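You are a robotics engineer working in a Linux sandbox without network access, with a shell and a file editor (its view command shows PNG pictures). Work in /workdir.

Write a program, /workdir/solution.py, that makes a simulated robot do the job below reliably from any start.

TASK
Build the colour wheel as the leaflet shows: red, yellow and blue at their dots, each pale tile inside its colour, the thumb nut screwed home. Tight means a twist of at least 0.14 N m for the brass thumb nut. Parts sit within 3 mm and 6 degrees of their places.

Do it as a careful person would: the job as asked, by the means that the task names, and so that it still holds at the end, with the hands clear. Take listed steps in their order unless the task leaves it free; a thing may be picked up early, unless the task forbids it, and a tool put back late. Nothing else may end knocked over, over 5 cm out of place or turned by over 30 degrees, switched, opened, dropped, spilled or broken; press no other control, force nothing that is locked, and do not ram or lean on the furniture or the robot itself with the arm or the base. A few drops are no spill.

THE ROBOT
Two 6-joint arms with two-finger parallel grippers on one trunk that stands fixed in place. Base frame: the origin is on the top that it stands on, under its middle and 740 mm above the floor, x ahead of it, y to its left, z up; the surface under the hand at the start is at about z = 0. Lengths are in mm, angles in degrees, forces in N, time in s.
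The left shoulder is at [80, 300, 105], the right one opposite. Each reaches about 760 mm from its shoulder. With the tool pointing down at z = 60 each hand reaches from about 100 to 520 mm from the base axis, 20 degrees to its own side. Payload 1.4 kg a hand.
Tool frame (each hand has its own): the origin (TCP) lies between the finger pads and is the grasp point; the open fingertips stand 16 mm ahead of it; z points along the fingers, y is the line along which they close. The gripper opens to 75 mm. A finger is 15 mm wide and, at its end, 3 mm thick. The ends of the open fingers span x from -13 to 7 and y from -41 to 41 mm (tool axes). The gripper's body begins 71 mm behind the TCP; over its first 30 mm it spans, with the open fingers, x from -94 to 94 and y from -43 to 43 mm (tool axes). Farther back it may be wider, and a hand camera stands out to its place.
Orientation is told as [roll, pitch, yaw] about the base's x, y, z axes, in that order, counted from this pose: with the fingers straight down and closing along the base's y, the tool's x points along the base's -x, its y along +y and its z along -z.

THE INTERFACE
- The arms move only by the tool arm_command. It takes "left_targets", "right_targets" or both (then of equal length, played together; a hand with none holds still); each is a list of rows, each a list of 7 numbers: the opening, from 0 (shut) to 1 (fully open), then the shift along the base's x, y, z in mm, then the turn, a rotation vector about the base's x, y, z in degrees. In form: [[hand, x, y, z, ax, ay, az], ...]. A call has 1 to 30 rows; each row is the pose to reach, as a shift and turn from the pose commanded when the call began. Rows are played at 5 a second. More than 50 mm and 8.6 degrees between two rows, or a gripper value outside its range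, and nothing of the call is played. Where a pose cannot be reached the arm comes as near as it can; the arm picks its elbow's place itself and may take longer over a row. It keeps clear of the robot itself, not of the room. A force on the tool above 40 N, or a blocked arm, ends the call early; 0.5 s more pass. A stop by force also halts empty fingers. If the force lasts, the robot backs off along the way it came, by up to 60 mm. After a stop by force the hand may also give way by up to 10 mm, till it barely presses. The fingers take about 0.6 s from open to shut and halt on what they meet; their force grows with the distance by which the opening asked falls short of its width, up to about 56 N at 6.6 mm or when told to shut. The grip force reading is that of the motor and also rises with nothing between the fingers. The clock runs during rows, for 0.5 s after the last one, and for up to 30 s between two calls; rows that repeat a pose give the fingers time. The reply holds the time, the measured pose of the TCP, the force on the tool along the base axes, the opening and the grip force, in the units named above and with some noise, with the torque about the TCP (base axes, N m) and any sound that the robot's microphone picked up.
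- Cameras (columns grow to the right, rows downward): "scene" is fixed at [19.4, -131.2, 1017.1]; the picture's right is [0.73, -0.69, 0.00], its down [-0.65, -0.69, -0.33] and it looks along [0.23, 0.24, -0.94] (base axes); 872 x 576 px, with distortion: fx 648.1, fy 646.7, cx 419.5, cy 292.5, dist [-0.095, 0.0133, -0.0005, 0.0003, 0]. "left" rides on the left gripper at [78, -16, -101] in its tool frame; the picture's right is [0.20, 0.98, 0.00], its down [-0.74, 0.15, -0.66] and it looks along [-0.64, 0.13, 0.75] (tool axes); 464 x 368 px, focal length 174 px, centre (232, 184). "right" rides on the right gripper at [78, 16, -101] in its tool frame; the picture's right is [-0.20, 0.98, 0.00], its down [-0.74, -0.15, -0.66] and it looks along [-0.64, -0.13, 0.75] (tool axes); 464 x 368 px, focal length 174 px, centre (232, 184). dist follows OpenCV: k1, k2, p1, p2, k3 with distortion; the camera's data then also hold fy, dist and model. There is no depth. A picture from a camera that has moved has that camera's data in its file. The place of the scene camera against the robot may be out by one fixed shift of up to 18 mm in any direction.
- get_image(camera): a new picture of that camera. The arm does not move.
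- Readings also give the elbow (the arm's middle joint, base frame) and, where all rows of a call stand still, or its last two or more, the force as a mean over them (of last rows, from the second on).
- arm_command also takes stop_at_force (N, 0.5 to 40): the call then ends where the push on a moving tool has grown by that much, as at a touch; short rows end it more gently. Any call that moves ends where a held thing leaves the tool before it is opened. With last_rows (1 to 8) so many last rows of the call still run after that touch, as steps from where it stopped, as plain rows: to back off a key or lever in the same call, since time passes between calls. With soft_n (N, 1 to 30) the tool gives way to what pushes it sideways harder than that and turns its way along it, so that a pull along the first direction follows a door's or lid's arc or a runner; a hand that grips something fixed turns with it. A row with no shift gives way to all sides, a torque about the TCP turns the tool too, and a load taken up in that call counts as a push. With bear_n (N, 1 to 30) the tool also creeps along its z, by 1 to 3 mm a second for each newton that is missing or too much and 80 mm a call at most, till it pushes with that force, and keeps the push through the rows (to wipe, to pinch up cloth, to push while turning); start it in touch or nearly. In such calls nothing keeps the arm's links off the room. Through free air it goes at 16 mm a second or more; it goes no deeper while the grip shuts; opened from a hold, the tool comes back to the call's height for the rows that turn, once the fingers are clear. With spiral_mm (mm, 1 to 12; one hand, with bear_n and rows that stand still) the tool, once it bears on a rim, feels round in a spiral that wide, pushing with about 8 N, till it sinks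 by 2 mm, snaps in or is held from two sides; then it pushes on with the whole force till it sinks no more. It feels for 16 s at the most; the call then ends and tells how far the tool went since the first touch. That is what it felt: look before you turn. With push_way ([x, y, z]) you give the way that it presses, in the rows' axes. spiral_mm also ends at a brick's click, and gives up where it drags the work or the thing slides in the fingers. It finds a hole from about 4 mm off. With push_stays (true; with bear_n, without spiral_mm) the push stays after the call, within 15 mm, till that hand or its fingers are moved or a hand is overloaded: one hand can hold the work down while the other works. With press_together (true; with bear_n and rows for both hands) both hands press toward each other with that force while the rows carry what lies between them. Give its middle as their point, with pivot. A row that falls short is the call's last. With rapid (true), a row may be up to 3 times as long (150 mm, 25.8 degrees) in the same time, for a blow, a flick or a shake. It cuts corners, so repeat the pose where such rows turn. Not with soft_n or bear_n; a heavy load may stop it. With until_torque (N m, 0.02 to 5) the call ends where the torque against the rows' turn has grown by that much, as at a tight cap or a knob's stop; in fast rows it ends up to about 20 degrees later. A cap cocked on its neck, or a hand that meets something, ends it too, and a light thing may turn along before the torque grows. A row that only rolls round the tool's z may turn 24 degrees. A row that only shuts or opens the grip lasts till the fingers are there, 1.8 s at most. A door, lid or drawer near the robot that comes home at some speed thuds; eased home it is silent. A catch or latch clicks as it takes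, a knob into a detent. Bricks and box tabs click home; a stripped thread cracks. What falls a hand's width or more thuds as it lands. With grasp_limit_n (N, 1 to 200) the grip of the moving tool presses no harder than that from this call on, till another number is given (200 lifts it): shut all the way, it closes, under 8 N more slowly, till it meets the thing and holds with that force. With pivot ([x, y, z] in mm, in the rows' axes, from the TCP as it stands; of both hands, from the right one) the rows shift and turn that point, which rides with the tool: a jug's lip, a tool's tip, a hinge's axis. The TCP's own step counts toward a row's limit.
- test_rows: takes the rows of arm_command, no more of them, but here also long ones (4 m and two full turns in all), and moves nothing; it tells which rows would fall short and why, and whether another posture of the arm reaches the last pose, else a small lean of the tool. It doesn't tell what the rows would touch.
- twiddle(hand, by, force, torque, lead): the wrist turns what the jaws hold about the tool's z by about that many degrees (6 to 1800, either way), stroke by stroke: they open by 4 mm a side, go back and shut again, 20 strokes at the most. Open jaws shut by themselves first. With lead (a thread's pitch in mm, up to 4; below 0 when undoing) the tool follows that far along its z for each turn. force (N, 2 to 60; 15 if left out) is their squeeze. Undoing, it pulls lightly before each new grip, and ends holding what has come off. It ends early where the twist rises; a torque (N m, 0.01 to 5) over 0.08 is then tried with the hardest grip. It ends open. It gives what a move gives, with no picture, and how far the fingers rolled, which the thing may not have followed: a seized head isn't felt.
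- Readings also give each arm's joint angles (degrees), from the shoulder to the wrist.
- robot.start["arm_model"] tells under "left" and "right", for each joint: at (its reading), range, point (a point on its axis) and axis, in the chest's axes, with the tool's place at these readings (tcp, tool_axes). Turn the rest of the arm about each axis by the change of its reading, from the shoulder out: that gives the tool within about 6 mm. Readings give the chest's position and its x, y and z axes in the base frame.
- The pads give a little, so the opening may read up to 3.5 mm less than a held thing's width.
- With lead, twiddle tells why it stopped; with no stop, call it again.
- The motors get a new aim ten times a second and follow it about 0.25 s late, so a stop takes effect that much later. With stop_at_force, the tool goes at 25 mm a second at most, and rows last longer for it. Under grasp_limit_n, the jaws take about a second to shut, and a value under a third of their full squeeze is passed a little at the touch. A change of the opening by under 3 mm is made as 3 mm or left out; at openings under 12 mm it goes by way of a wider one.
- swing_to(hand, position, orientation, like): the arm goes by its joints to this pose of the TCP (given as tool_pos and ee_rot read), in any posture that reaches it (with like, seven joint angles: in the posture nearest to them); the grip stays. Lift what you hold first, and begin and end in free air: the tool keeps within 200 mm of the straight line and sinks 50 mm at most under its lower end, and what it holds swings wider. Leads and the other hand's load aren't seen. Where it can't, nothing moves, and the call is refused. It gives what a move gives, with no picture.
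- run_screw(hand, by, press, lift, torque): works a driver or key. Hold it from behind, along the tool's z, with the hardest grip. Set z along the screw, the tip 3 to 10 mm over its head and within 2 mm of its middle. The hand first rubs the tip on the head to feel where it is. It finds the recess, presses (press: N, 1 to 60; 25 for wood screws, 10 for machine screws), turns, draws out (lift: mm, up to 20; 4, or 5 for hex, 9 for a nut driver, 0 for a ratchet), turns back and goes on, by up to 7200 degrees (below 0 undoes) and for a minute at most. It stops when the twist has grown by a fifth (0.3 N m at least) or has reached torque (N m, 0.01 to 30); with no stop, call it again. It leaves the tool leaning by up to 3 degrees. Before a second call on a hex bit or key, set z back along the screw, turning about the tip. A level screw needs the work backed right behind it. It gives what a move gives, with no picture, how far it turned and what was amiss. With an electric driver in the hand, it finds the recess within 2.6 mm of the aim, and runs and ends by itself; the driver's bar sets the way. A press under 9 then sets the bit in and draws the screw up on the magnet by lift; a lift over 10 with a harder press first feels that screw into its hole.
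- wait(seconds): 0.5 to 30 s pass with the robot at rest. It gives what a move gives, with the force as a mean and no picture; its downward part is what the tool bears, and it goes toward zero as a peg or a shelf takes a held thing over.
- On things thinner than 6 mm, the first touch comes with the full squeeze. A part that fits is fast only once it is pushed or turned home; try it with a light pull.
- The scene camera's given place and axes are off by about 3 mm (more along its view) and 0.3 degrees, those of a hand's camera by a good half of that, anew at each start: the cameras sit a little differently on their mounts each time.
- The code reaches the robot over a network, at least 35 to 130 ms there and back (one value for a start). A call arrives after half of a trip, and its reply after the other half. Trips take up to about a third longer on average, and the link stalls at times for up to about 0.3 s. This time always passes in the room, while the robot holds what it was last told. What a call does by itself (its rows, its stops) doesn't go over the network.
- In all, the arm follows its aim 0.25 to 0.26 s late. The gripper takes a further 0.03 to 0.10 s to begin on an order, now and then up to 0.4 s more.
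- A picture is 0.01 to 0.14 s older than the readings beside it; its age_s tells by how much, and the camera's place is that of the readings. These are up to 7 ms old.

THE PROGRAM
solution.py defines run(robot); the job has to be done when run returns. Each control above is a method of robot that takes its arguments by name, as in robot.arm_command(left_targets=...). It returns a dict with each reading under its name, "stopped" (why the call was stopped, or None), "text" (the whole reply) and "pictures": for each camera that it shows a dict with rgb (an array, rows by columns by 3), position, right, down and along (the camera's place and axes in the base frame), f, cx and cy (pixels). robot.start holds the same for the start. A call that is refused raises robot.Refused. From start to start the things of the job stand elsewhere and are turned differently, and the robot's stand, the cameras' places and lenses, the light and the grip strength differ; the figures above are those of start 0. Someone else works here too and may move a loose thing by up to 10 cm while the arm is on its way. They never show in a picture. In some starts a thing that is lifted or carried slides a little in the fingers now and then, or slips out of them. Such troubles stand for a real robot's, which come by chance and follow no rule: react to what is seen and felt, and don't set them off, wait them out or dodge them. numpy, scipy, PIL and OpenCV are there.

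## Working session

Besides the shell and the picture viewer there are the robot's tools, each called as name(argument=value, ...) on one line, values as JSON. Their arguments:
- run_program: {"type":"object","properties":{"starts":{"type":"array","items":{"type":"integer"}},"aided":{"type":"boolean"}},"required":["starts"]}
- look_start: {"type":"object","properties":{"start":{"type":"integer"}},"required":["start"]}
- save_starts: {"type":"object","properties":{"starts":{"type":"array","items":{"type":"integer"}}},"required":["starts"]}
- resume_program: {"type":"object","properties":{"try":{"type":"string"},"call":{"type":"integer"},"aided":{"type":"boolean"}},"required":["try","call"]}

Start 0 reads:
time_s: 0.0
left_tool_pos: [395.7, 294.9, 116.7]
left_ee_rot: [-0.5, 1.2, 0.2]
left_force: [0.5, 0.9, -0.1]
left_ft_torque: [-0.05, -0.02, 0.0]
left_width: 75.0
left_gripper_force: 0.1
left_joint angles: [0.5, 25.3, 0.0, 75.6, 80.3, 89.5, 0.7]
left_elbow: [193.1, 298.8, 344.0]
right_tool_pos: [396.5, -295.4, 119.1]
right_ee_rot: [0.4, 2.0, -0.7]
right_force: [0.5, -0.1, 0.3]
right_ft_torque: [0.02, -0.02, -0.05]
right_width: 75.0
right_gripper_force: 0.1
right_joint angles: [0.4, 26.4, 0.0, 73.7, 81.9, 89.6, 1.1]
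right_elbow: [196.9, -299.1, 341.8]
chest position: [0.2, -0.0, 105.0]
chest axes: [[1.0, 0.0, 0.0], [0.0, 1.0, 0.0], [0.0, 0.0, 1.0]]
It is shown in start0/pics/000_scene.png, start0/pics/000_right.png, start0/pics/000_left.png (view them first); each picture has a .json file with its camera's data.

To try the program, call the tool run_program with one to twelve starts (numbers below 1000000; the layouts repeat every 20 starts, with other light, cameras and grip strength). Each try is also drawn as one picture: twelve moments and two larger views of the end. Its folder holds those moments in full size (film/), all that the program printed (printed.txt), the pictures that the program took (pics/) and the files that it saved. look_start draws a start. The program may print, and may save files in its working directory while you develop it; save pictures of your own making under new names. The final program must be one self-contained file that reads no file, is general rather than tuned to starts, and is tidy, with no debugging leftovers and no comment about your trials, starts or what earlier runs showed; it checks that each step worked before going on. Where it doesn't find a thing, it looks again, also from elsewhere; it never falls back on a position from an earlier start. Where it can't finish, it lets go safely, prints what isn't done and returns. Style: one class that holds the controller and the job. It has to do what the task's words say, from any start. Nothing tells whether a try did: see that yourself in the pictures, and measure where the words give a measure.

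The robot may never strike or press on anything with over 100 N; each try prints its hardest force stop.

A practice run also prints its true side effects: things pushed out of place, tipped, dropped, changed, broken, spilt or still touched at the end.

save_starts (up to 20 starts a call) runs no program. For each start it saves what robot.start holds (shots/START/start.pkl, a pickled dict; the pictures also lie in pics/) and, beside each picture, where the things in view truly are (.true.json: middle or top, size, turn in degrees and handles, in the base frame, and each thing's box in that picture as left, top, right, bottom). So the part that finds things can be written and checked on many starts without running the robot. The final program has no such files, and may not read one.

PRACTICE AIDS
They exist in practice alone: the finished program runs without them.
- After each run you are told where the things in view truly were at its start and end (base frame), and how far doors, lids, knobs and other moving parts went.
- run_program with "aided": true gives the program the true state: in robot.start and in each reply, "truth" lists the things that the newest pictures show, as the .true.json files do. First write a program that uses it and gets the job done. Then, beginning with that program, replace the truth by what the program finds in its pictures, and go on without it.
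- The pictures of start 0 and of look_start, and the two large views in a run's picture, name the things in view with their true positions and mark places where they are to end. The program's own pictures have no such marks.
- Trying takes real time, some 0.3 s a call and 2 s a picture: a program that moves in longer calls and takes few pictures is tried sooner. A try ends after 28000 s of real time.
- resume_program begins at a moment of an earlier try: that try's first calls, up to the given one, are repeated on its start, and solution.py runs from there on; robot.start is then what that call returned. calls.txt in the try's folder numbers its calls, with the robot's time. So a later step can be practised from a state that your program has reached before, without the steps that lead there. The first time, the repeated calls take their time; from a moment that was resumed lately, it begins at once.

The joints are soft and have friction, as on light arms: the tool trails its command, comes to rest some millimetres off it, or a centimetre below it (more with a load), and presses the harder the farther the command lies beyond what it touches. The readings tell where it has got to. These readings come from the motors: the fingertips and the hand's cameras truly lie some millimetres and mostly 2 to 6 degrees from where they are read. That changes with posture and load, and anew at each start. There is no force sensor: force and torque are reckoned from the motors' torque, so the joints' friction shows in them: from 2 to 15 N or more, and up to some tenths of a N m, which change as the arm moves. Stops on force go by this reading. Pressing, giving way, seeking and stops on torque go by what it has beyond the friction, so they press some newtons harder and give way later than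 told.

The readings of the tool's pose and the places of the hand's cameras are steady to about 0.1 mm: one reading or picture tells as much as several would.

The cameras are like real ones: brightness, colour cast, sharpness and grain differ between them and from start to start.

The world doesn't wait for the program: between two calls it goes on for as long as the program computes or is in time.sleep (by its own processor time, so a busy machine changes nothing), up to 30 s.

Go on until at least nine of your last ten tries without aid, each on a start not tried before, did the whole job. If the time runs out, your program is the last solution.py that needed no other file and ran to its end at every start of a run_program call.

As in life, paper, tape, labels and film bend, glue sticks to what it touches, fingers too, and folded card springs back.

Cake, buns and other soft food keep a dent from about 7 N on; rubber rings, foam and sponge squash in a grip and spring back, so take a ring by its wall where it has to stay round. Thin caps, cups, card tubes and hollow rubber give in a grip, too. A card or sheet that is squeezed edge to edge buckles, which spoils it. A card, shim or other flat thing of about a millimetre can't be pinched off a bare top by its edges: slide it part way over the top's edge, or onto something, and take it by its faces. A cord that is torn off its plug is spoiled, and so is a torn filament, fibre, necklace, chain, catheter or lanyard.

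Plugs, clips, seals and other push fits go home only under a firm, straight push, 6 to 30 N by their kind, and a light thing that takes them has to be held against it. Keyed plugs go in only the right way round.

```bash
cd /workdir; ls -laR . | head -50; for f in start0/pics/*.json; do echo $f; cat $f; echo; done; nproc; free -g; python3 -c "import cv2, numpy, scipy; print(cv2.__version__, numpy.__version__, scipy.__version__)"; pip list 2>/dev/null
```

```text
.:
total 16
drwxr-xr-x  4 agent agent 4096 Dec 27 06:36 .
drwxr-xr-x 22 root  root  4096 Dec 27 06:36 ..
drwxr-xr-x  2 agent agent 4096 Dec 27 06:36 pics
drwxr-xr-x  3 agent agent 4096 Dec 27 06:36 start0

./pics:
total 8
drwxr-xr-x 2 agent agent 4096 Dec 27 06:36 .
drwxr-xr-x 4 agent agent 4096 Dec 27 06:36 ..

./start0:
total 12
drwxr-xr-x 3 agent agent 4096 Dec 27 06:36 .
drwxr-xr-x 4 agent agent 4096 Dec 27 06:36 ..
drwxr-xr-x 2 agent agent 4096 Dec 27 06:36 pics

./start0/pics:
total 1268
drwxr-xr-x 2 agent agent   4096 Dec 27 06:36 .
drwxr-xr-x 3 agent agent   4096 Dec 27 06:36 ..
-rw-r--r-- 1 agent agent    194 Jan  1  1970 000_left.json
-rw-r--r-- 1 agent agent 287760 Jan  1  1970 000_left.png
-rw-r--r-- 1 agent agent    197 Jan  1  1970 000_right.json
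-rw-r--r-- 1 agent agent 229267 Jan  1  1970 000_right.png
-rw-r--r-- 1 agent agent    273 Jan  1  1970 000_scene.json
-rw-r--r-- 1 agent agent 755325 Jan  1  1970 000_scene.png
start0/pics/000_left.json
{"position": [320.4, 279.3, 219.3], "right": [-0.2055, 0.9787, -0.0044], "down": [0.7514, 0.1607, 0.64], "along": [0.6271, 0.1281, -0.7684], "f": 173.7, "cx": 232.0, "cy": 184.0, "age_s": 0.046}
start0/pics/000_right.json
{"position": [322.2, -279.5, 222.8], "right": [0.2156, 0.9765, -0.0011], "down": [0.7584, -0.1668, 0.6301], "along": [0.615, -0.1366, -0.7765], "f": 173.7, "cx": 232.0, "cy": 184.0, "age_s": 0.037}
start0/pics/000_scene.json
{"position": [19.4, -131.2, 1017.1], "right": [0.7278, -0.6858, 0.0], "down": [-0.6473, -0.687, -0.3301], "along": [0.2264, 0.2403, -0.9439], "f": 648.1, "cx": 419.5, "cy": 292.5, "fy": 646.7, "dist": [-0.095, 0.0133, -0.0005, 0.0003, 0], "model": "radial", "age_s": 0.126}
2
               total        used        free      shared  buff/cache   available
Mem:               3           0           3           0           0           3
Swap:              0           0           0
4.12.0 2.3.5 1.16.1
```

View /workdir/start0/pics/000_scene.png

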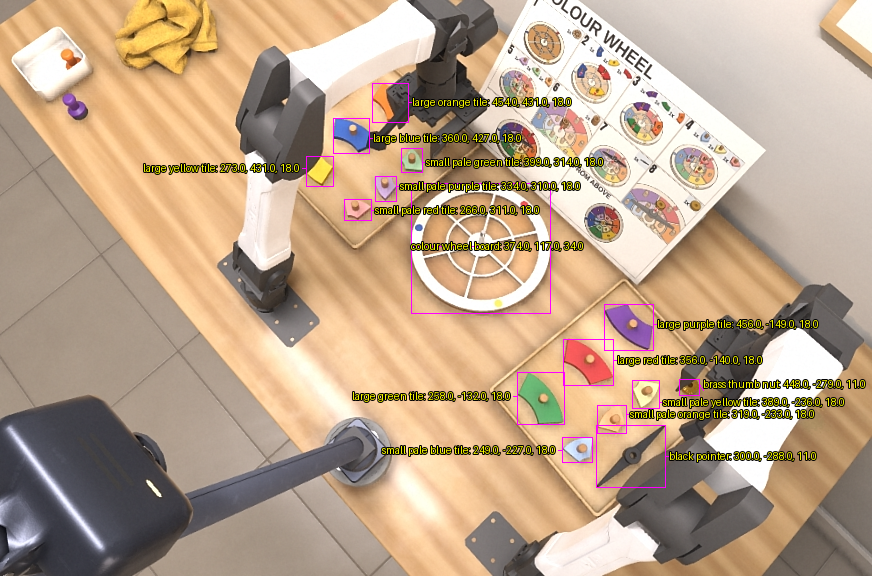

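View /workdir/start0/pics/000_right.png

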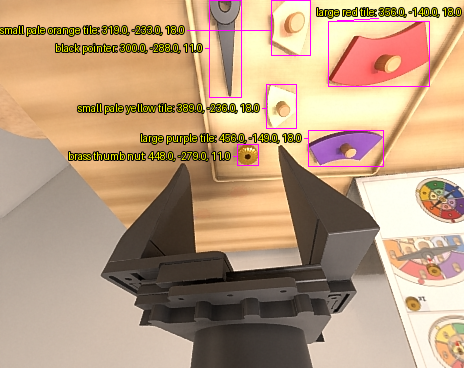

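View /workdir/start0/pics/000_left.png

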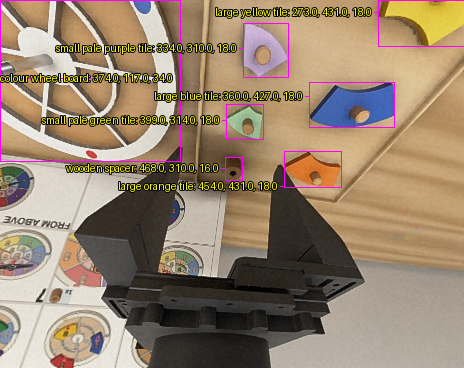

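save_starts(starts=[0,1,2,3,4,5,6,7,8,9,10,11,12,13,14,15,16,17,18,19])

```text
shots/0: start.pkl, pics/000_scene.true.json, pics/000_right.true.json, pics/000_left.true.json
shots/1: start.pkl, pics/000_scene.true.json, pics/000_right.true.json, pics/000_left.true.json
shots/2: start.pkl, pics/000_scene.true.json, pics/000_right.true.json, pics/000_left.true.json
shots/3: start.pkl, pics/000_scene.true.json, pics/000_right.true.json, pics/000_left.true.json
shots/4: start.pkl, pics/000_scene.true.json, pics/000_right.true.json, pics/000_left.true.json
shots/5: start.pkl, pics/000_scene.true.json, pics/000_right.true.json, pics/000_left.true.json
shots/6: start.pkl, pics/000_scene.true.json, pics/000_right.true.json, pics/000_left.true.json
shots/7: start.pkl, pics/000_scene.true.json, pics/000_right.true.json, pics/000_left.true.json
shots/8: start.pkl, pics/000_scene.true.json, pics/000_right.true.json, pics/000_left.true.json
shots/9: start.pkl, pics/000_scene.true.json, pics/000_right.true.json, pics/000_left.true.json
shots/10: start.pkl, pics/000_scene.true.json, pics/000_right.true.json, pics/000_left.true.json
shots/11: start.pkl, pics/000_scene.true.json, pics/000_right.true.json, pics/000_left.true.json
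shots/12: start.pkl, pics/000_scene.true.json, pics/000_right.true.json, pics/000_left.true.json
shots/13: start.pkl, pics/000_scene.true.json, pics/000_right.true.json, pics/000_left.true.json
shots/14: start.pkl, pics/000_scene.true.json, pics/000_right.true.json, pics/000_left.true.json
shots/15: start.pkl, pics/000_scene.true.json, pics/000_right.true.json, pics/000_left.true.json
shots/16: start.pkl, pics/000_scene.true.json, pics/000_right.true.json, pics/000_left.true.json
shots/17: start.pkl, pics/000_scene.true.json, pics/000_right.true.json, pics/000_left.true.json
shots/18: start.pkl, pics/000_scene.true.json, pics/000_right.true.json, pics/000_left.true.json
shots/19: start.pkl, pics/000_scene.true.json, pics/000_right.true.json, pics/000_left.true.json
```

```bash
cd /workdir; ls -la shots/0 shots/0/pics; cat shots/0/pics/000_scene.true.json; echo; cat shots/0/pics/000_left.true.json; python3 -c "
import pickle
s=pickle.load(open('shots/0/start.pkl','rb'))
for k,v in s.items():
    if k=='pictures':
        for c,p in v.items(): print(c,{a:(b if a!='rgb' else b.shape) for a,b in p.items()})
    else: print(k,repr(v))
"
```

```text
shots/0:
total 2492
drwxr-xr-x  3 agent agent    4096 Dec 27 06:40 .
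drwxr-xr-x 22 agent agent    4096 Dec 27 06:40 ..
drwxr-xr-x  2 agent agent    4096 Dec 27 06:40 pics
-rw-r--r--  1 agent agent 2536022 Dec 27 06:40 start.pkl

shots/0/pics:
total 1292
drwxr-xr-x 2 agent agent   4096 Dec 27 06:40 .
drwxr-xr-x 3 agent agent   4096 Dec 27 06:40 ..
-rw-r--r-- 1 agent agent    194 Jan  1  1970 000_left.json
-rw-r--r-- 1 agent agent 290041 Jan  1  1970 000_left.png
-rw-r--r-- 1 agent agent   2526 Jan  1  1970 000_left.true.json
-rw-r--r-- 1 agent agent    197 Jan  1  1970 000_right.json
-rw-r--r-- 1 agent agent 229056 Jan  1  1970 000_right.png
-rw-r--r-- 1 agent agent   2498 Jan  1  1970 000_right.true.json
-rw-r--r-- 1 agent agent    273 Jan  1  1970 000_scene.json
-rw-r--r-- 1 agent agent 767242 Jan  1  1970 000_scene.png
-rw-r--r-- 1 agent agent   2767 Jan  1  1970 000_scene.true.json
{"time_s": 0.0, "things": [{"name": "colour wheel board", "centre": [374.0, 117.0, 34.0], "size": [232.0, 232.0, 69.0], "yaw": -89.0, "tilt": 0, "foot_top_z": [0.0, 69.0], "box": [411, 183, 550, 313]}, {"name": "large red tile", "centre": [356.0, -140.0, 18.0], "size": [93.0, 46.0, 27.0], "yaw": -86.0, "tilt": 0, "foot_top_z": [4.0, 31.0], "box": [563, 339, 613, 385]}, {"name": "large orange tile", "centre": [454.0, 431.0, 18.0], "size": [93.0, 46.0, 27.0], "yaw": -102.0, "tilt": 0, "foot_top_z": [4.0, 31.0], "box": [372, 83, 408, 122]}, {"name": "large yellow tile", "centre": [273.0, 431.0, 18.0], "size": [93.0, 46.0, 27.0], "yaw": 80.0, "tilt": 0, "foot_top_z": [4.0, 31.0], "box": [306, 156, 333, 186]}, {"name": "large green tile", "centre": [258.0, -132.0, 18.0], "size": [93.0, 46.0, 27.0], "yaw": -100.0, "tilt": 0, "foot_top_z": [4.0, 31.0], "box": [517, 372, 564, 424]}, {"name": "large blue tile", "centre": [360.0, 427.0, 18.0], "size": [93.0, 46.0, 27.0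], "yaw": -76.0, "tilt": 0, "foot_top_z": [4.0, 31.0], "box": [333, 118, 369, 153]}, {"name": "large purple tile", "centre": [456.0, -149.0, 18.0], "size": [93.0, 46.0, 27.0], "yaw": 92.0, "tilt": 0, "foot_top_z": [4.0, 31.0], "box": [604, 304, 653, 350]}, {"name": "small pale red tile", "centre": [266.0, 311.0, 18.0], "size": [49.0, 33.0, 27.0], "yaw": -60.0, "tilt": 0, "foot_top_z": [4.0, 31.0], "box": [344, 199, 371, 220]}, {"name": "small pale orange tile", "centre": [319.0, -233.0, 18.0], "size": [49.0, 33.0, 27.0], "yaw": 1.0, "tilt": 0, "foot_top_z": [4.0, 31.0], "box": [597, 405, 626, 433]}, {"name": "small pale yellow tile", "centre": [389.0, -236.0, 18.0], "size": [49.0, 33.0, 27.0], "yaw": -174.0, "tilt": 0, "foot_top_z": [4.0, 31.0], "box": [632, 380, 659, 408]}, {"name": "small pale green tile", "centre": [399.0, 314.0, 18.0], "size": [49.0, 33.0, 27.0], "yaw": -110.0, "tilt": 0, "foot_top_z": [4.0, 31.0], "box": [401, 148, 422, 172]}, {"name": "small pale blue tile", "centre": [249.0, -227.0, 18.0], "size": [49.0, 33.0, 27.0], "yaw": -24.0, "tilt": 0, "foot_top_z": [4.0, 31.0], "box": [562, 437, 592, 462]}, {"name": "small pale purple tile", "centre": [334.0, 310.0, 18.0], "size": [49.0, 33.0, 27.0], "yaw": 70.0, "tilt": 0, "foot_top_z": [4.0, 31.0], "box": [375, 176, 396, 201]}, {"name": "wooden spacer", "centre": [468.0, 310.0, 16.0], "size": [24.0, 24.0, 24.0], "yaw": -90.0, "tilt": 0, "foot_top_z": [4.0, 28.0]}, {"name": "black pointer", "centre": [300.0, -288.0, 11.0], "size": [26.0, 144.0, 14.0], "yaw": -94.0, "tilt": 0, "foot_top_z": [4.0, 18.0], "box": [596, 425, 665, 487]}, {"name": "brass thumb nut", "centre": [448.0, -279.0, 11.0], "size": [28.0, 28.0, 14.0], "yaw": 86.0, "tilt": 0, "foot_top_z": [4.0, 18.0], "box": [679, 379, 699, 395]}]}
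{"time_s": 0.0, "things": [{"name": "colour wheel board", "centre": [374.0, 117.0, 34.0], "size": [232.0, 232.0, 69.0], "yaw": -89.0, "tilt": 0, "foot_top_z": [0.0, 69.0], "box": [0, 0, 180, 161]}, {"name": "large red tile", "centre": [356.0, -140.0, 18.0], "size": [93.0, 46.0, 27.0], "yaw": -86.0, "tilt": 0, "foot_top_z": [4.0, 31.0]}, {"name": "large orange tile", "centre": [454.0, 431.0, 18.0], "size": [93.0, 46.0, 27.0], "yaw": -102.0, "tilt": 0, "foot_top_z": [4.0, 31.0], "box": [284, 151, 341, 187]}, {"name": "large yellow tile", "centre": [273.0, 431.0, 18.0], "size": [93.0, 46.0, 27.0], "yaw": 80.0, "tilt": 0, "foot_top_z": [4.0, 31.0], "box": [378, 0, 464, 46]}, {"name": "large green tile", "centre": [258.0, -132.0, 18.0], "size": [93.0, 46.0, 27.0], "yaw": -100.0, "tilt": 0, "foot_top_z": [4.0, 31.0]}, {"name": "large blue tile", "centre": [360.0, 427.0, 18.0], "size": [93.0, 46.0, 27.0], "yaw": -76.0, "tilt": 0, "foot_top_z": [4.0, 31.0], "box": [309, 82, 394, 127]}, {"name": "large purple tile", "centre": [456.0, -149.0, 18.0], "size": [93.0, 46.0, 27.0], "yaw": 92.0, "tilt": 0, "foot_top_z": [4.0, 31.0]}, {"name": "small pale red tile", "centre": [266.0, 311.0, 18.0], "size": [49.0, 33.0, 27.0], "yaw": -60.0, "tilt": 0, "foot_top_z": [4.0, 31.0]}, {"name": "small pale orange tile", "centre": [319.0, -233.0, 18.0], "size": [49.0, 33.0, 27.0], "yaw": 1.0, "tilt": 0, "foot_top_z": [4.0, 31.0]}, {"name": "small pale yellow tile", "centre": [389.0, -236.0, 18.0], "size": [49.0, 33.0, 27.0], "yaw": -174.0, "tilt": 0, "foot_top_z": [4.0, 31.0]}, {"name": "small pale green tile", "centre": [399.0, 314.0, 18.0], "size": [49.0, 33.0, 27.0], "yaw": -110.0, "tilt": 0, "foot_top_z": [4.0, 31.0], "box": [226, 104, 263, 139]}, {"name": "small pale blue tile", "centre": [249.0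, -227.0, 18.0], "size": [49.0, 33.0, 27.0], "yaw": -24.0, "tilt": 0, "foot_top_z": [4.0, 31.0]}, {"name": "small pale purple tile", "centre": [334.0, 310.0, 18.0], "size": [49.0, 33.0, 27.0], "yaw": 70.0, "tilt": 0, "foot_top_z": [4.0, 31.0], "box": [243, 23, 288, 77]}, {"name": "wooden spacer", "centre": [468.0, 310.0, 16.0], "size": [24.0, 24.0, 24.0], "yaw": -90.0, "tilt": 0, "foot_top_z": [4.0, 28.0], "box": [225, 157, 242, 180]}, {"name": "black pointer", "centre": [300.0, -288.0, 11.0], "size": [26.0, 144.0, 14.0], "yaw": -94.0, "tilt": 0, "foot_top_z": [4.0, 18.0]}, {"name": "brass thumb nut", "centre": [448.0, -279.0, 11.0], "size": [28.0, 28.0, 14.0], "yaw": 86.0, "tilt": 0, "foot_top_z": [4.0, 18.0]}]}stopped None
text 'time_s: 0.0\nleft_tool_pos: [395.7, 294.9, 116.7]\nleft_ee_rot: [-0.5, 1.2, 0.2]\nleft_force: [0.5, 0.9, -0.1]\nleft_ft_torque: [-0.05, -0.02, 0.0]\nleft_width: 75.0\nleft_gripper_force: 0.1\nleft_joint angles: [0.5, 25.3, 0.0, 75.6, 80.3, 89.5, 0.7]\nleft_elbow: [193.1, 298.8, 344.0]\nright_tool_pos: [396.5, -295.4, 119.1]\nright_ee_rot: [0.4, 2.0, -0.7]\nright_force: [0.5, -0.1, 0.3]\nright_ft_torque: [0.02, -0.02, -0.05]\nright_width: 75.0\nright_gripper_force: 0.1\nright_joint angles: [0.4, 26.4, 0.0, 73.7, 81.9, 89.6, 1.1]\nright_elbow: [196.9, -299.1, 341.8]\nchest position: [0.2, -0.0, 105.0]\nchest axes: [[1.0, 0.0, 0.0], [0.0, 1.0, 0.0], [0.0, 0.0, 1.0]]'
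time_s 0.0
left_tool_pos [395.7, 294.9, 116.7]
left_ee_rot [-0.5, 1.2, 0.2]
left_force [0.5, 0.9, -0.1]
left_ft_torque [-0.05, -0.02, 0.0]
left_width 75.0
left_gripper_force 0.1
left_joint angles [0.5, 25.3, 0.0, 75.6, 80.3, 89.5, 0.7]
left_elbow [193.1, 298.8, 344.0]
right_tool_pos [396.5, -295.4, 119.1]
right_ee_rot [0.4, 2.0, -0.7]
right_force [0.5, -0.1, 0.3]
right_ft_torque [0.02, -0.02, -0.05]
right_width 75.0
right_gripper_force 0.1
right_joint angles [0.4, 26.4, 0.0, 73.7, 81.9, 89.6, 1.1]
right_elbow [196.9, -299.1, 341.8]
chest position [0.2, -0.0, 105.0]
chest axes [[1.0, 0.0, 0.0], [0.0, 1.0, 0.0], [0.0, 0.0, 1.0]]
scene {'position': array([  19.4, -131.2, 1017.1]), 'right': array([ 0.7278, -0.6858,  0.    ]), 'down': array([-0.6473, -0.687 , -0.3301]), 'along': array([ 0.2264,  0.2403, -0.9439]), 'f': 648.1, 'cx': 419.5, 'cy': 292.5, 'fy': 646.7, 'dist': array([-0.095 ,  0.0133, -0.0005,  0.0003,  0.    ]), 'model': 'radial', 'age_s': 0.126, 'rgb': (576, 872, 3)}
right {'position': array([ 322.2, -279.5,  222.8]), 'right': array([ 0.2156,  0.9765, -0.0011]), 'down': array([ 0.7584, -0.1668,  0.6301]), 'along': array([ 0.615 , -0.1366, -0.7765]), 'f': 173.7, 'cx': 232.0, 'cy': 184.0, 'age_s': 0.037, 'rgb': (368, 464, 3)}
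left {'position': array([320.4, 279.3, 219.3]), 'right': array([-0.2055,  0.9787, -0.0044]), 'down': array([0.7514, 0.1607, 0.64  ]), 'along': array([ 0.6271,  0.1281, -0.7684]), 'f': 173.7, 'cx': 232.0, 'cy': 184.0, 'age_s': 0.046, 'rgb': (368, 464, 3)}
arm_model {'left': {'at': [0.53, 25.29, 0.0, 75.65, 80.26, 89.52, 0.73], 'range': [[-148.0, 173.0], [-88.0, 118.0], [0.0, 0.0], [2.0, 175.0], [-88.0, 88.0], [2.0, 178.0], [-118.0, 118.0]], 'point': [[60.0, 300.0, -40.9], [80.0, 299.8, 0.0], [80.0, 299.8, 0.0], [192.8, 298.7, 238.7], [444.7, 296.4, 251.1], [482.6, 296.1, 176.3], [442.4, 296.2, 141.9]], 'axis': [[0.0, 0.0, -1.0], [0.0093, 1.0, 0.0], [0.0, 0.0, 0.0], [0.0093, 1.0, 0.0], [0.0093, 1.0, 0.0], [0.9997, -0.0093, -0.021], [0.0211, 0.0082, 0.9997]], 'slides': [False, False, False, False, False, False, False], 'tcp': [395.7, 294.9, 11.8], 'tool_axes': [[-0.9998, -0.0035, 0.0211], [-0.0037, 1.0, -0.0081], [-0.0211, -0.0082, -0.9997]]}, 'right': {'at': [0.44, 26.36, 0.0, 73.72, 81.91, 89.57, 1.12], 'range': [[-148.0, 173.0], [-88.0, 118.0], [0.0, 0.0], [2.0, 175.0], [-88.0, 88.0], [2.0, 178.0], [-118.0, 118.0]], 'point': [[60.0, -300.0, -40.9], [80.0, -299.8, 0.0], [80.0, -299.8, 0.0], [197.2, -298.9, 236.6], [448.9, -297.0, 252.8], [485.8, -296.7, 177.5], [445.1, -296.8, 143.6]], 'axis': [[0.0, 0.0, 1.0], [-0.0077, 1.0, 0.0], [0.0, 0.0, 0.0], [-0.0077, 1.0, 0.0], [-0.0077, 1.0, 0.0], [-0.9994, -0.0077, 0.0347], [-0.0347, 0.0072, -0.9994]], 'slides': [False, False, False, False, False, False, False], 'tcp': [396.6, -295.3, 14.2], 'tool_axes': [[-0.9993, 0.0118, 0.0348], [0.0121, 0.9999, 0.0068], [-0.0347, 0.0072, -0.9994]]}}
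```

View /workdir/shots/0/pics/000_scene.png

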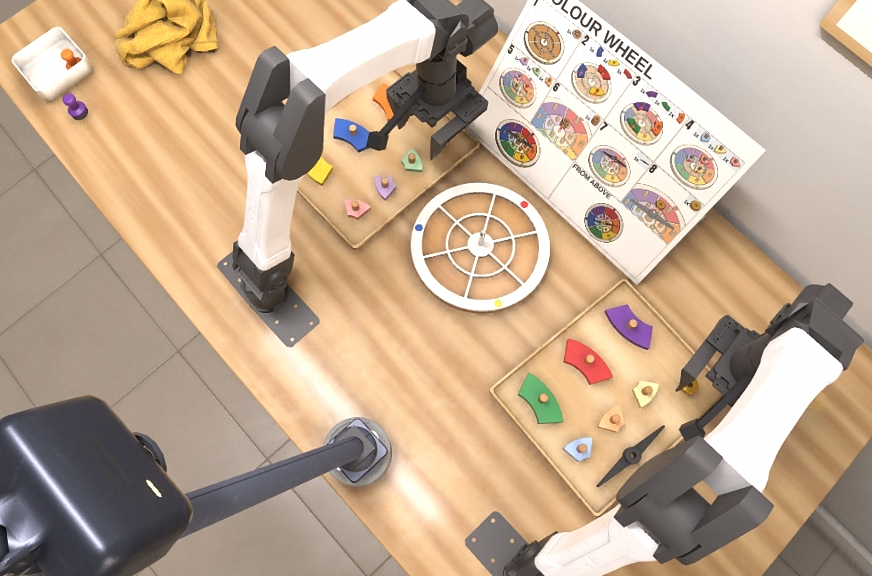

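```bash
cd /workdir; mkdir -p tmp; python3 -c "
import cv2, numpy as np
for k in range(0,20,4):
    ims=[cv2.imread(f'shots/{i}/pics/000_scene.png') for i in range(k,k+4)]
    print([i.shape for i in ims])
    ims=[cv2.resize(i,(872,576)) for i in ims]
    cv2.imwrite(f'tmp/m{k}.png',np.vstack([np.hstack(ims[:2]),np.hstack(ims[2:])]))
im=cv2.imread('shots/0/pics/000_scene.png')
src=np.float32([[537,-22],[766,150],[640,282],[467,128]])
dst=np.float32([[0,0],[1500,0],[1500,1060],[0,1060]])
cv2.imwrite('tmp/leaf.png',cv2.warpPerspective(im,cv2.getPerspectiveTransform(src,dst),(1500,1060),flags=cv2.INTER_CUBIC))
import json
for i in range(20):
    t=json.load(open(f'shots/{i}/pics/000_scene.true.json'))['things']
    print(i, json.load(open(f'shots/{i}/pics/000_scene.json')))
    for x in t: print('   ',x['name'],x['centre'],x['size'],x['yaw'])
" > tmp/all.txt; head -80 tmp/all.txt; grep -E "position|board" tmp/all.txt
```

```text
[(576, 872, 3), (576, 872, 3), (576, 872, 3), (576, 872, 3)]
[(576, 872, 3), (576, 872, 3), (576, 872, 3), (576, 872, 3)]
[(576, 872, 3), (576, 872, 3), (576, 872, 3), (576, 872, 3)]
[(576, 872, 3), (576, 872, 3), (576, 872, 3), (576, 872, 3)]
[(576, 872, 3), (576, 872, 3), (576, 872, 3), (576, 872, 3)]
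0 {'position': [19.4, -131.2, 1017.1], 'right': [0.7278, -0.6858, 0.0], 'down': [-0.6473, -0.687, -0.3301], 'along': [0.2264, 0.2403, -0.9439], 'f': 648.1, 'cx': 419.5, 'cy': 292.5, 'fy': 646.7, 'dist': [-0.095, 0.0133, -0.0005, 0.0003, 0], 'model': 'radial', 'age_s': 0.126}
    colour wheel board [374.0, 117.0, 34.0] [232.0, 232.0, 69.0] -89.0
    large red tile [356.0, -140.0, 18.0] [93.0, 46.0, 27.0] -86.0
    large orange tile [454.0, 431.0, 18.0] [93.0, 46.0, 27.0] -102.0
    large yellow tile [273.0, 431.0, 18.0] [93.0, 46.0, 27.0] 80.0
    large green tile [258.0, -132.0, 18.0] [93.0, 46.0, 27.0] -100.0
    large blue tile [360.0, 427.0, 18.0] [93.0, 46.0, 27.0] -76.0
    large purple tile [456.0, -149.0, 18.0] [93.0, 46.0, 27.0] 92.0
    small pale red tile [266.0, 311.0, 18.0] [49.0, 33.0, 27.0] -60.0
    small pale orange tile [319.0, -233.0, 18.0] [49.0, 33.0, 27.0] 1.0
    small pale yellow tile [389.0, -236.0, 18.0] [49.0, 33.0, 27.0] -174.0
    small pale green tile [399.0, 314.0, 18.0] [49.0, 33.0, 27.0] -110.0
    small pale blue tile [249.0, -227.0, 18.0] [49.0, 33.0, 27.0] -24.0
    small pale purple tile [334.0, 310.0, 18.0] [49.0, 33.0, 27.0] 70.0
    wooden spacer [468.0, 310.0, 16.0] [24.0, 24.0, 24.0] -90.0
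    black pointer [300.0, -288.0, 11.0] [26.0, 144.0, 14.0] -94.0
    brass thumb nut [448.0, -279.0, 11.0] [28.0, 28.0, 14.0] 86.0
1 {'position': [-72.6, -736.9, 1111.1], 'right': [0.915, -0.4034, 0.0], 'down': [-0.3228, -0.7323, -0.5996], 'along': [0.2419, 0.5487, -0.8003], 'f': 737.0, 'cx': 419.5, 'cy': 292.5, 'fy': 735.4, 'dist': [-0.095, 0.0133, -0.0005, 0.0003, 0], 'model': 'radial', 'age_s': 0.068}
    colour wheel board [339.0, -5.0, 34.0] [232.0, 232.0, 69.0] -91.0
    large red tile [333.0, -225.0, 18.0] [93.0, 46.0, 27.0] -77.0
    large orange tile [442.0, 314.0, 18.0] [93.0, 46.0, 27.0] -111.0
    large yellow tile [264.0, 343.0, 18.0] [93.0, 46.0, 27.0] 71.0
    large green tile [235.0, -233.0, 18.0] [93.0, 46.0, 27.0] -91.0
    large blue tile [349.0, 325.0, 18.0] [93.0, 46.0, 27.0] -85.0
    large purple tile [433.0, -216.0, 18.0] [93.0, 46.0, 27.0] 101.0
    small pale red tile [238.0, 226.0, 18.0] [49.0, 33.0, 27.0] -69.0
    small pale orange tile [312.0, -321.0, 18.0] [49.0, 33.0, 27.0] 10.0
    small pale yellow tile [382.0, -313.0, 18.0] [49.0, 33.0, 27.0] -165.0
    small pale green tile [370.0, 208.0, 18.0] [49.0, 33.0, 27.0] -119.0
    small pale blue tile [242.0, -328.0, 18.0] [49.0, 33.0, 27.0] -15.0
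    small pale purple tile [305.0, 214.0, 18.0] [49.0, 33.0, 27.0] 61.0
    wooden spacer [437.0, 192.0, 16.0] [24.0, 24.0, 24.0] -99.0
    black pointer [303.0, -380.0, 11.0] [26.0, 144.0, 14.0] -85.0
    brass thumb nut [447.0, -346.0, 11.0] [28.0, 28.0, 14.0] 95.0
2 {'position': [-412.0, -872.6, 1365.1], 'right': [0.8149, -0.5797, 0.0], 'down': [-0.4349, -0.6114, -0.6611], 'along': [0.3832, 0.5387, -0.7503], 'f': 737.0, 'cx': 419.5, 'cy': 292.5, 'fy': 735.4, 'dist': [-0.095, 0.0133, -0.0005, 0.0003, 0], 'model': 'radial', 'age_s': 0.083}
    colour wheel board [253.0, 106.0, 34.0] [232.0, 232.0, 69.0] -94.0
    large red tile [292.0, -143.0, 18.0] [93.0, 46.0, 27.0] -75.0
    large orange tile [381.0, 427.0, 18.0] [93.0, 46.0, 27.0] -102.0
    large yellow tile [201.0, 426.0, 18.0] [93.0, 46.0, 27.0] 80.0
    large green tile [195.0, -154.0, 18.0] [93.0, 46.0, 27.0] -89.0
    large blue tile [287.0, 422.0, 18.0] [93.0, 46.0, 27.0] -76.0
    large purple tile [393.0, -132.0, 18.0] [93.0, 46.0, 27.0] 103.0
    small pale red tile [194.0, 306.0, 18.0] [49.0, 33.0, 27.0] -60.0
    small pale orange tile [275.0, -241.0, 18.0] [49.0, 33.0, 27.0] 12.0
    small pale yellow tile [344.0, -230.0, 18.0] [49.0, 33.0, 27.0] -163.0
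    small pale green tile [327.0, 310.0, 18.0] [49.0, 33.0, 27.0] -110.0
    small pale blue tile [205.0, -249.0, 18.0] [49.0, 33.0, 27.0] -13.0
    small pale purple tile [262.0, 305.0, 18.0] [49.0, 33.0, 27.0] 70.0
    wooden spacer [396.0, 306.0, 16.0] [24.0, 24.0, 24.0] -90.0
    black pointer [267.0, -299.0, 11.0] [26.0, 144.0, 14.0] -83.0
    brass thumb nut [410.0, -261.0, 11.0] [28.0, 28.0, 14.0] 97.0
3 {'position': [-308.6, 717.0, 987.4], 'right': [-0.756, -0.6545, 0.0], 'down': [-0.4495, 0.5192, -0.7268], 'along': [0.4757, -0.5495, -0.6868], 'f': 737.0, 'cx': 419.5, 'cy': 292.5, 'fy': 735.4, 'dist': [-0.095, 0.0133, -0.0005, 0.0003, 0], 'model': 'radial', 'age_s': 0.062}
    colour wheel board [335.0, -5.0, 34.0] [232.0, 232.0, 69.0] -88.0
    large red tile [329.0, -221.0, 18.0] [93.0, 46.0, 27.0] -78.0
    large orange tile [444.0, 326.0, 18.0] [93.0, 46.0, 27.0] -103.0
    large yellow tile [263.0, 330.0, 18.0] [93.0, 46.0, 27.0] 79.0
    large green tile [231.0, -226.0, 18.0] [93.0, 46.0, 27.0] -92.0
    large blue tile [350.0, 324.0, 18.0] [93.0, 46.0, 27.0] -77.0
    large purple tile [429.0, -215.0, 18.0] [93.0, 46.0, 27.0] 100.0
    small pale red tile [254.0, 210.0, 18.0] [49.0, 33.0, 27.0] -61.0
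    small pale orange tile [305.0, -317.0, 18.0] [49.0, 33.0, 27.0] 9.0
    small pale yellow tile [375.0, -311.0, 18.0] [49.0, 33.0, 27.0] -166.0
    small pale green tile [387.0, 211.0, 18.0] [49.0, 33.0, 27.0] -111.0
    small pale blue tile [235.0, -322.0, 18.0] [49.0, 33.0, 27.0] -16.0
    small pale purple tile [322.0, 207.0, 18.0] [49.0, 33.0, 27.0] 69.0
    wooden spacer [456.0, 205.0, 16.0] [24.0, 24.0, 24.0] -91.0
    black pointer [294.0, -375.0, 11.0] [26.0, 144.0, 14.0] -86.0
    brass thumb nut [439.0, -345.0, 11.0] [28.0, 28.0, 14.0] 94.0
4 {'position': [-340.6, -734.6, 889.9], 'right': [0.8019, -0.5975, 0.0], 'down': [-0.3729, -0.5004, -0.7814], 'along': [0.4669, 0.6266, -0.624], 'f': 737.0, 'cx': 419.5, 'cy': 292.5, 'fy': 735.4, 'dist': [-0.095, 0.0133, -0.0005, 0.0003, 0], 'model': 'radial', 'age_s': 0.076}
    colour wheel board [349.0, 107.0, 34.0] [232.0, 232.0, 69.0] -97.0
    large red tile [350.0, -142.0, 18.0] [93.0, 46.0, 27.0] -84.0
    large orange tile [454.0, 431.0, 18.0] [93.0, 46.0, 27.0] -102.0
    large yellow tile [273.0, 431.0, 18.0] [93.0, 46.0, 27.0] 80.0
    large green tile [252.0, -138.0, 18.0] [93.0, 46.0, 27.0] -98.0
    large blue tile [360.0, 409.0, 18.0] [93.0, 46.0, 27.0] 117.0
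0 {'position': [19.4, -131.2, 1017.1], 'right': [0.7278, -0.6858, 0.0], 'down': [-0.6473, -0.687, -0.3301], 'along': [0.2264, 0.2403, -0.9439], 'f': 648.1, 'cx': 419.5, 'cy': 292.5, 'fy': 646.7, 'dist': [-0.095, 0.0133, -0.0005, 0.0003, 0], 'model': 'radial', 'age_s': 0.126}
    colour wheel board [374.0, 117.0, 34.0] [232.0, 232.0, 69.0] -89.0
1 {'position': [-72.6, -736.9, 1111.1], 'right': [0.915, -0.4034, 0.0], 'down': [-0.3228, -0.7323, -0.5996], 'along': [0.2419, 0.5487, -0.8003], 'f': 737.0, 'cx': 419.5, 'cy': 292.5, 'fy': 735.4, 'dist': [-0.095, 0.0133, -0.0005, 0.0003, 0], 'model': 'radial', 'age_s': 0.068}
    colour wheel board [339.0, -5.0, 34.0] [232.0, 232.0, 69.0] -91.0
2 {'position': [-412.0, -872.6, 1365.1], 'right': [0.8149, -0.5797, 0.0], 'down': [-0.4349, -0.6114, -0.6611], 'along': [0.3832, 0.5387, -0.7503], 'f': 737.0, 'cx': 419.5, 'cy': 292.5, 'fy': 735.4, 'dist': [-0.095, 0.0133, -0.0005, 0.0003, 0], 'model': 'radial', 'age_s': 0.083}
    colour wheel board [253.0, 106.0, 34.0] [232.0, 232.0, 69.0] -94.0
3 {'position': [-308.6, 717.0, 987.4], 'right': [-0.756, -0.6545, 0.0], 'down': [-0.4495, 0.5192, -0.7268], 'along': [0.4757, -0.5495, -0.6868], 'f': 737.0, 'cx': 419.5, 'cy': 292.5, 'fy': 735.4, 'dist': [-0.095, 0.0133, -0.0005, 0.0003, 0], 'model': 'radial', 'age_s': 0.062}
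    colour wheel board [335.0, -5.0, 34.0] [232.0, 232.0, 69.0] -88.0
4 {'position': [-340.6, -734.6, 889.9], 'right': [0.8019, -0.5975, 0.0], 'down': [-0.3729, -0.5004, -0.7814], 'along': [0.4669, 0.6266, -0.624], 'f': 737.0, 'cx': 419.5, 'cy': 292.5, 'fy': 735.4, 'dist': [-0.095, 0.0133, -0.0005, 0.0003, 0], 'model': 'radial', 'age_s': 0.076}
    colour wheel board [349.0, 107.0, 34.0] [232.0, 232.0, 69.0] -97.0
5 {'position': [-92.6, 100.6, 1004.1], 'right': [-0.43, -0.9028, 0.0], 'down': [-0.8614, 0.4103, -0.2995], 'along': [0.2704, -0.1288, -0.9541], 'f': 593.0, 'cx': 419.5, 'cy': 292.5, 'fy': 591.7, 'dist': [-0.095, 0.0133, -0.0005, 0.0003, 0], 'model': 'radial', 'age_s': 0.039}
    colour wheel board [270.0, 17.0, 34.0] [232.0, 232.0, 69.0] -91.0
6 {'position': [-232.3, -726.5, 1043.5], 'right': [0.8646, -0.5025, 0.0], 'down': [-0.374, -0.6436, -0.6678], 'along': [0.3355, 0.5773, -0.7444], 'f': 737.0, 'cx': 419.5, 'cy': 292.5, 'fy': 735.4, 'dist': [-0.095, 0.0133, -0.0005, 0.0003, 0], 'model': 'radial', 'age_s': 0.089}
    colour wheel board [268.0, 48.0, 34.0] [232.0, 232.0, 69.0] -97.0
7 {'position': [-139.5, -273.1, 1352.1], 'right': [0.4552, -0.8904, 0.0], 'down': [-0.831, -0.4249, -0.3591], 'along': [0.3198, 0.1635, -0.9333], 'f': 737.0, 'cx': 419.5, 'cy': 292.5, 'fy': 735.4, 'dist': [-0.095, 0.0133, -0.0005, 0.0003, 0], 'model': 'radial', 'age_s': 0.041}
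    colour wheel board [331.0, -102.0, 34.0] [232.0, 232.0, 69.0] -97.0
8 {'position': [-325.3, -944.1, 1303.8], 'right': [0.8714, -0.4906, 0.0], 'down': [-0.3532, -0.6273, -0.6941], 'along': [0.3405, 0.6048, -0.7199], 'f': 737.0, 'cx': 419.5, 'cy': 292.5, 'fy': 735.4, 'dist': [-0.095, 0.0133, -0.0005, 0.0003, 0], 'model': 'radial', 'age_s': 0.025}
    colour wheel board [323.0, 88.0, 34.0] [232.0, 232.0, 69.0] -90.0
9 {'position': [-366.7, -645.7, 1032.8], 'right': [0.7272, -0.6864, 0.0], 'down': [-0.5015, -0.5313, -0.6828], 'along': [0.4687, 0.4965, -0.7306], 'f': 737.0, 'cx': 419.5, 'cy': 292.5, 'fy': 735.4, 'dist': [-0.095, 0.0133, -0.0005, 0.0003, 0], 'model': 'radial', 'age_s': 0.069}
    colour wheel board [358.0, -6.0, 34.0] [232.0, 232.0, 69.0] -88.0
10 {'position': [-300.0, -669.2, 1077.1], 'right': [0.7646, -0.6446, 0.0], 'down': [-0.4885, -0.5794, -0.6524], 'along': [0.4205, 0.4988, -0.7579], 'f': 737.0, 'cx': 419.5, 'cy': 292.5, 'fy': 735.4, 'dist': [-0.095, 0.0133, -0.0005, 0.0003, 0], 'model': 'radial', 'age_s': 0.036}
    colour wheel board [313.0, 4.0, 34.0] [232.0, 232.0, 69.0] -86.0
11 {'position': [-28.8, 138.0, 997.5], 'right': [-0.5776, -0.8163, 0.0], 'down': [-0.7767, 0.5496, -0.3077], 'along': [0.2512, -0.1777, -0.9515], 'f': 569.1, 'cx': 419.5, 'cy': 292.5, 'fy': 567.9, 'dist': [-0.095, 0.0133, -0.0005, 0.0003, 0], 'model': 'radial', 'age_s': 0.053}
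    colour wheel board [351.0, -52.0, 34.0] [232.0, 232.0, 69.0] -85.0
12 {'position': [-472.0, -895.3, 1294.2], 'right': [0.7918, -0.6108, 0.0], 'down': [-0.4334, -0.5618, -0.7046], 'along': [0.4304, 0.5579, -0.7096], 'f': 737.0, 'cx': 419.5, 'cy': 292.5, 'fy': 735.4, 'dist': [-0.095, 0.0133, -0.0005, 0.0003, 0], 'model': 'radial', 'age_s': 0.018}
    colour wheel board [362.0, 59.0, 34.0] [232.0, 232.0, 69.0] -84.0
13 {'position': [-109.2, -544.5, 809.3], 'right': [0.8247, -0.5656, 0.0], 'down': [-0.4302, -0.6273, -0.6491], 'along': [0.3671, 0.5353, -0.7607], 'f': 641.3, 'cx': 419.5, 'cy': 292.5, 'fy': 639.9, 'dist': [-0.095, 0.0133, -0.0005, 0.0003, 0], 'model': 'radial', 'age_s': 0.039}
    colour wheel board [343.0, -2.0, 34.0] [232.0, 232.0, 69.0] -92.0
14 {'position': [-488.7, -793.0, 811.9], 'right': [0.7457, -0.6663, 0.0], 'down': [-0.3758, -0.4206, -0.8258], 'along': [0.5502, 0.6157, -0.564], 'f': 737.0, 'cx': 419.5, 'cy': 292.5, 'fy': 735.4, 'dist': [-0.095, 0.0133, -0.0005, 0.0003, 0], 'model': 'radial', 'age_s': 0.102}
    colour wheel board [294.0, -2.0, 34.0] [232.0, 232.0, 69.0] -83.0
15 {'position': [-245.1, -1155.0, 1194.0], 'right': [0.921, -0.3896, 0.0], 'down': [-0.2561, -0.6054, -0.7536], 'along': [0.2936, 0.6941, -0.6573], 'f': 737.0, 'cx': 419.5, 'cy': 292.5, 'fy': 735.4, 'dist': [-0.095, 0.0133, -0.0005, 0.0003, 0], 'model': 'radial', 'age_s': 0.097}
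    colour wheel board [374.0, 45.0, 34.0] [232.0, 232.0, 69.0] 179.0
16 {'position': [23.5, -59.3, 1036.6], 'right': [0.542, -0.8403, 0.0], 'down': [-0.8086, -0.5216, -0.2722], 'along': [0.2288, 0.1476, -0.9622], 'f': 676.5, 'cx': 419.5, 'cy': 292.5, 'fy': 675.1, 'dist': [-0.095, 0.0133, -0.0005, 0.0003, 0], 'model': 'radial', 'age_s': 0.054}
    colour wheel board [298.0, 50.0, 34.0] [232.0, 232.0, 69.0] -176.0
17 {'position': [-278.7, -452.4, 734.3], 'right': [0.7251, -0.6887, 0.0], 'down': [-0.4613, -0.4856, -0.7426], 'along': [0.5114, 0.5384, -0.6698], 'f': 722.7, 'cx': 419.5, 'cy': 292.5, 'fy': 721.2, 'dist': [-0.095, 0.0133, -0.0005, 0.0003, 0], 'model': 'radial', 'age_s': 0.109}
    colour wheel board [250.0, 53.0, 34.0] [232.0, 232.0, 69.0] -89.0
18 {'position': [51.9, 596.3, 790.5], 'right': [-0.9268, -0.3756, 0.0], 'down': [-0.2807, 0.6926, -0.6644], 'along': [0.2496, -0.6158, -0.7474], 'f': 561.5, 'cx': 419.5, 'cy': 292.5, 'fy': 560.3, 'dist': [-0.095, 0.0133, -0.0005, 0.0003, 0], 'model': 'radial', 'age_s': 0.077}
    colour wheel board [309.0, 3.0, 34.0] [232.0, 232.0, 69.0] 87.0
19 {'position': [-300.7, 716.1, 1029.8], 'right': [-0.7262, -0.6875, 0.0], 'down': [-0.4834, 0.5105, -0.7111], 'along': [0.4889, -0.5164, -0.703], 'f': 737.0, 'cx': 419.5, 'cy': 292.5, 'fy': 735.4, 'dist': [-0.095, 0.0133, -0.0005, 0.0003, 0], 'model': 'radial', 'age_s': 0.042}
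    colour wheel board [305.0, 2.0, 34.0] [232.0, 232.0, 69.0] -82.0
```

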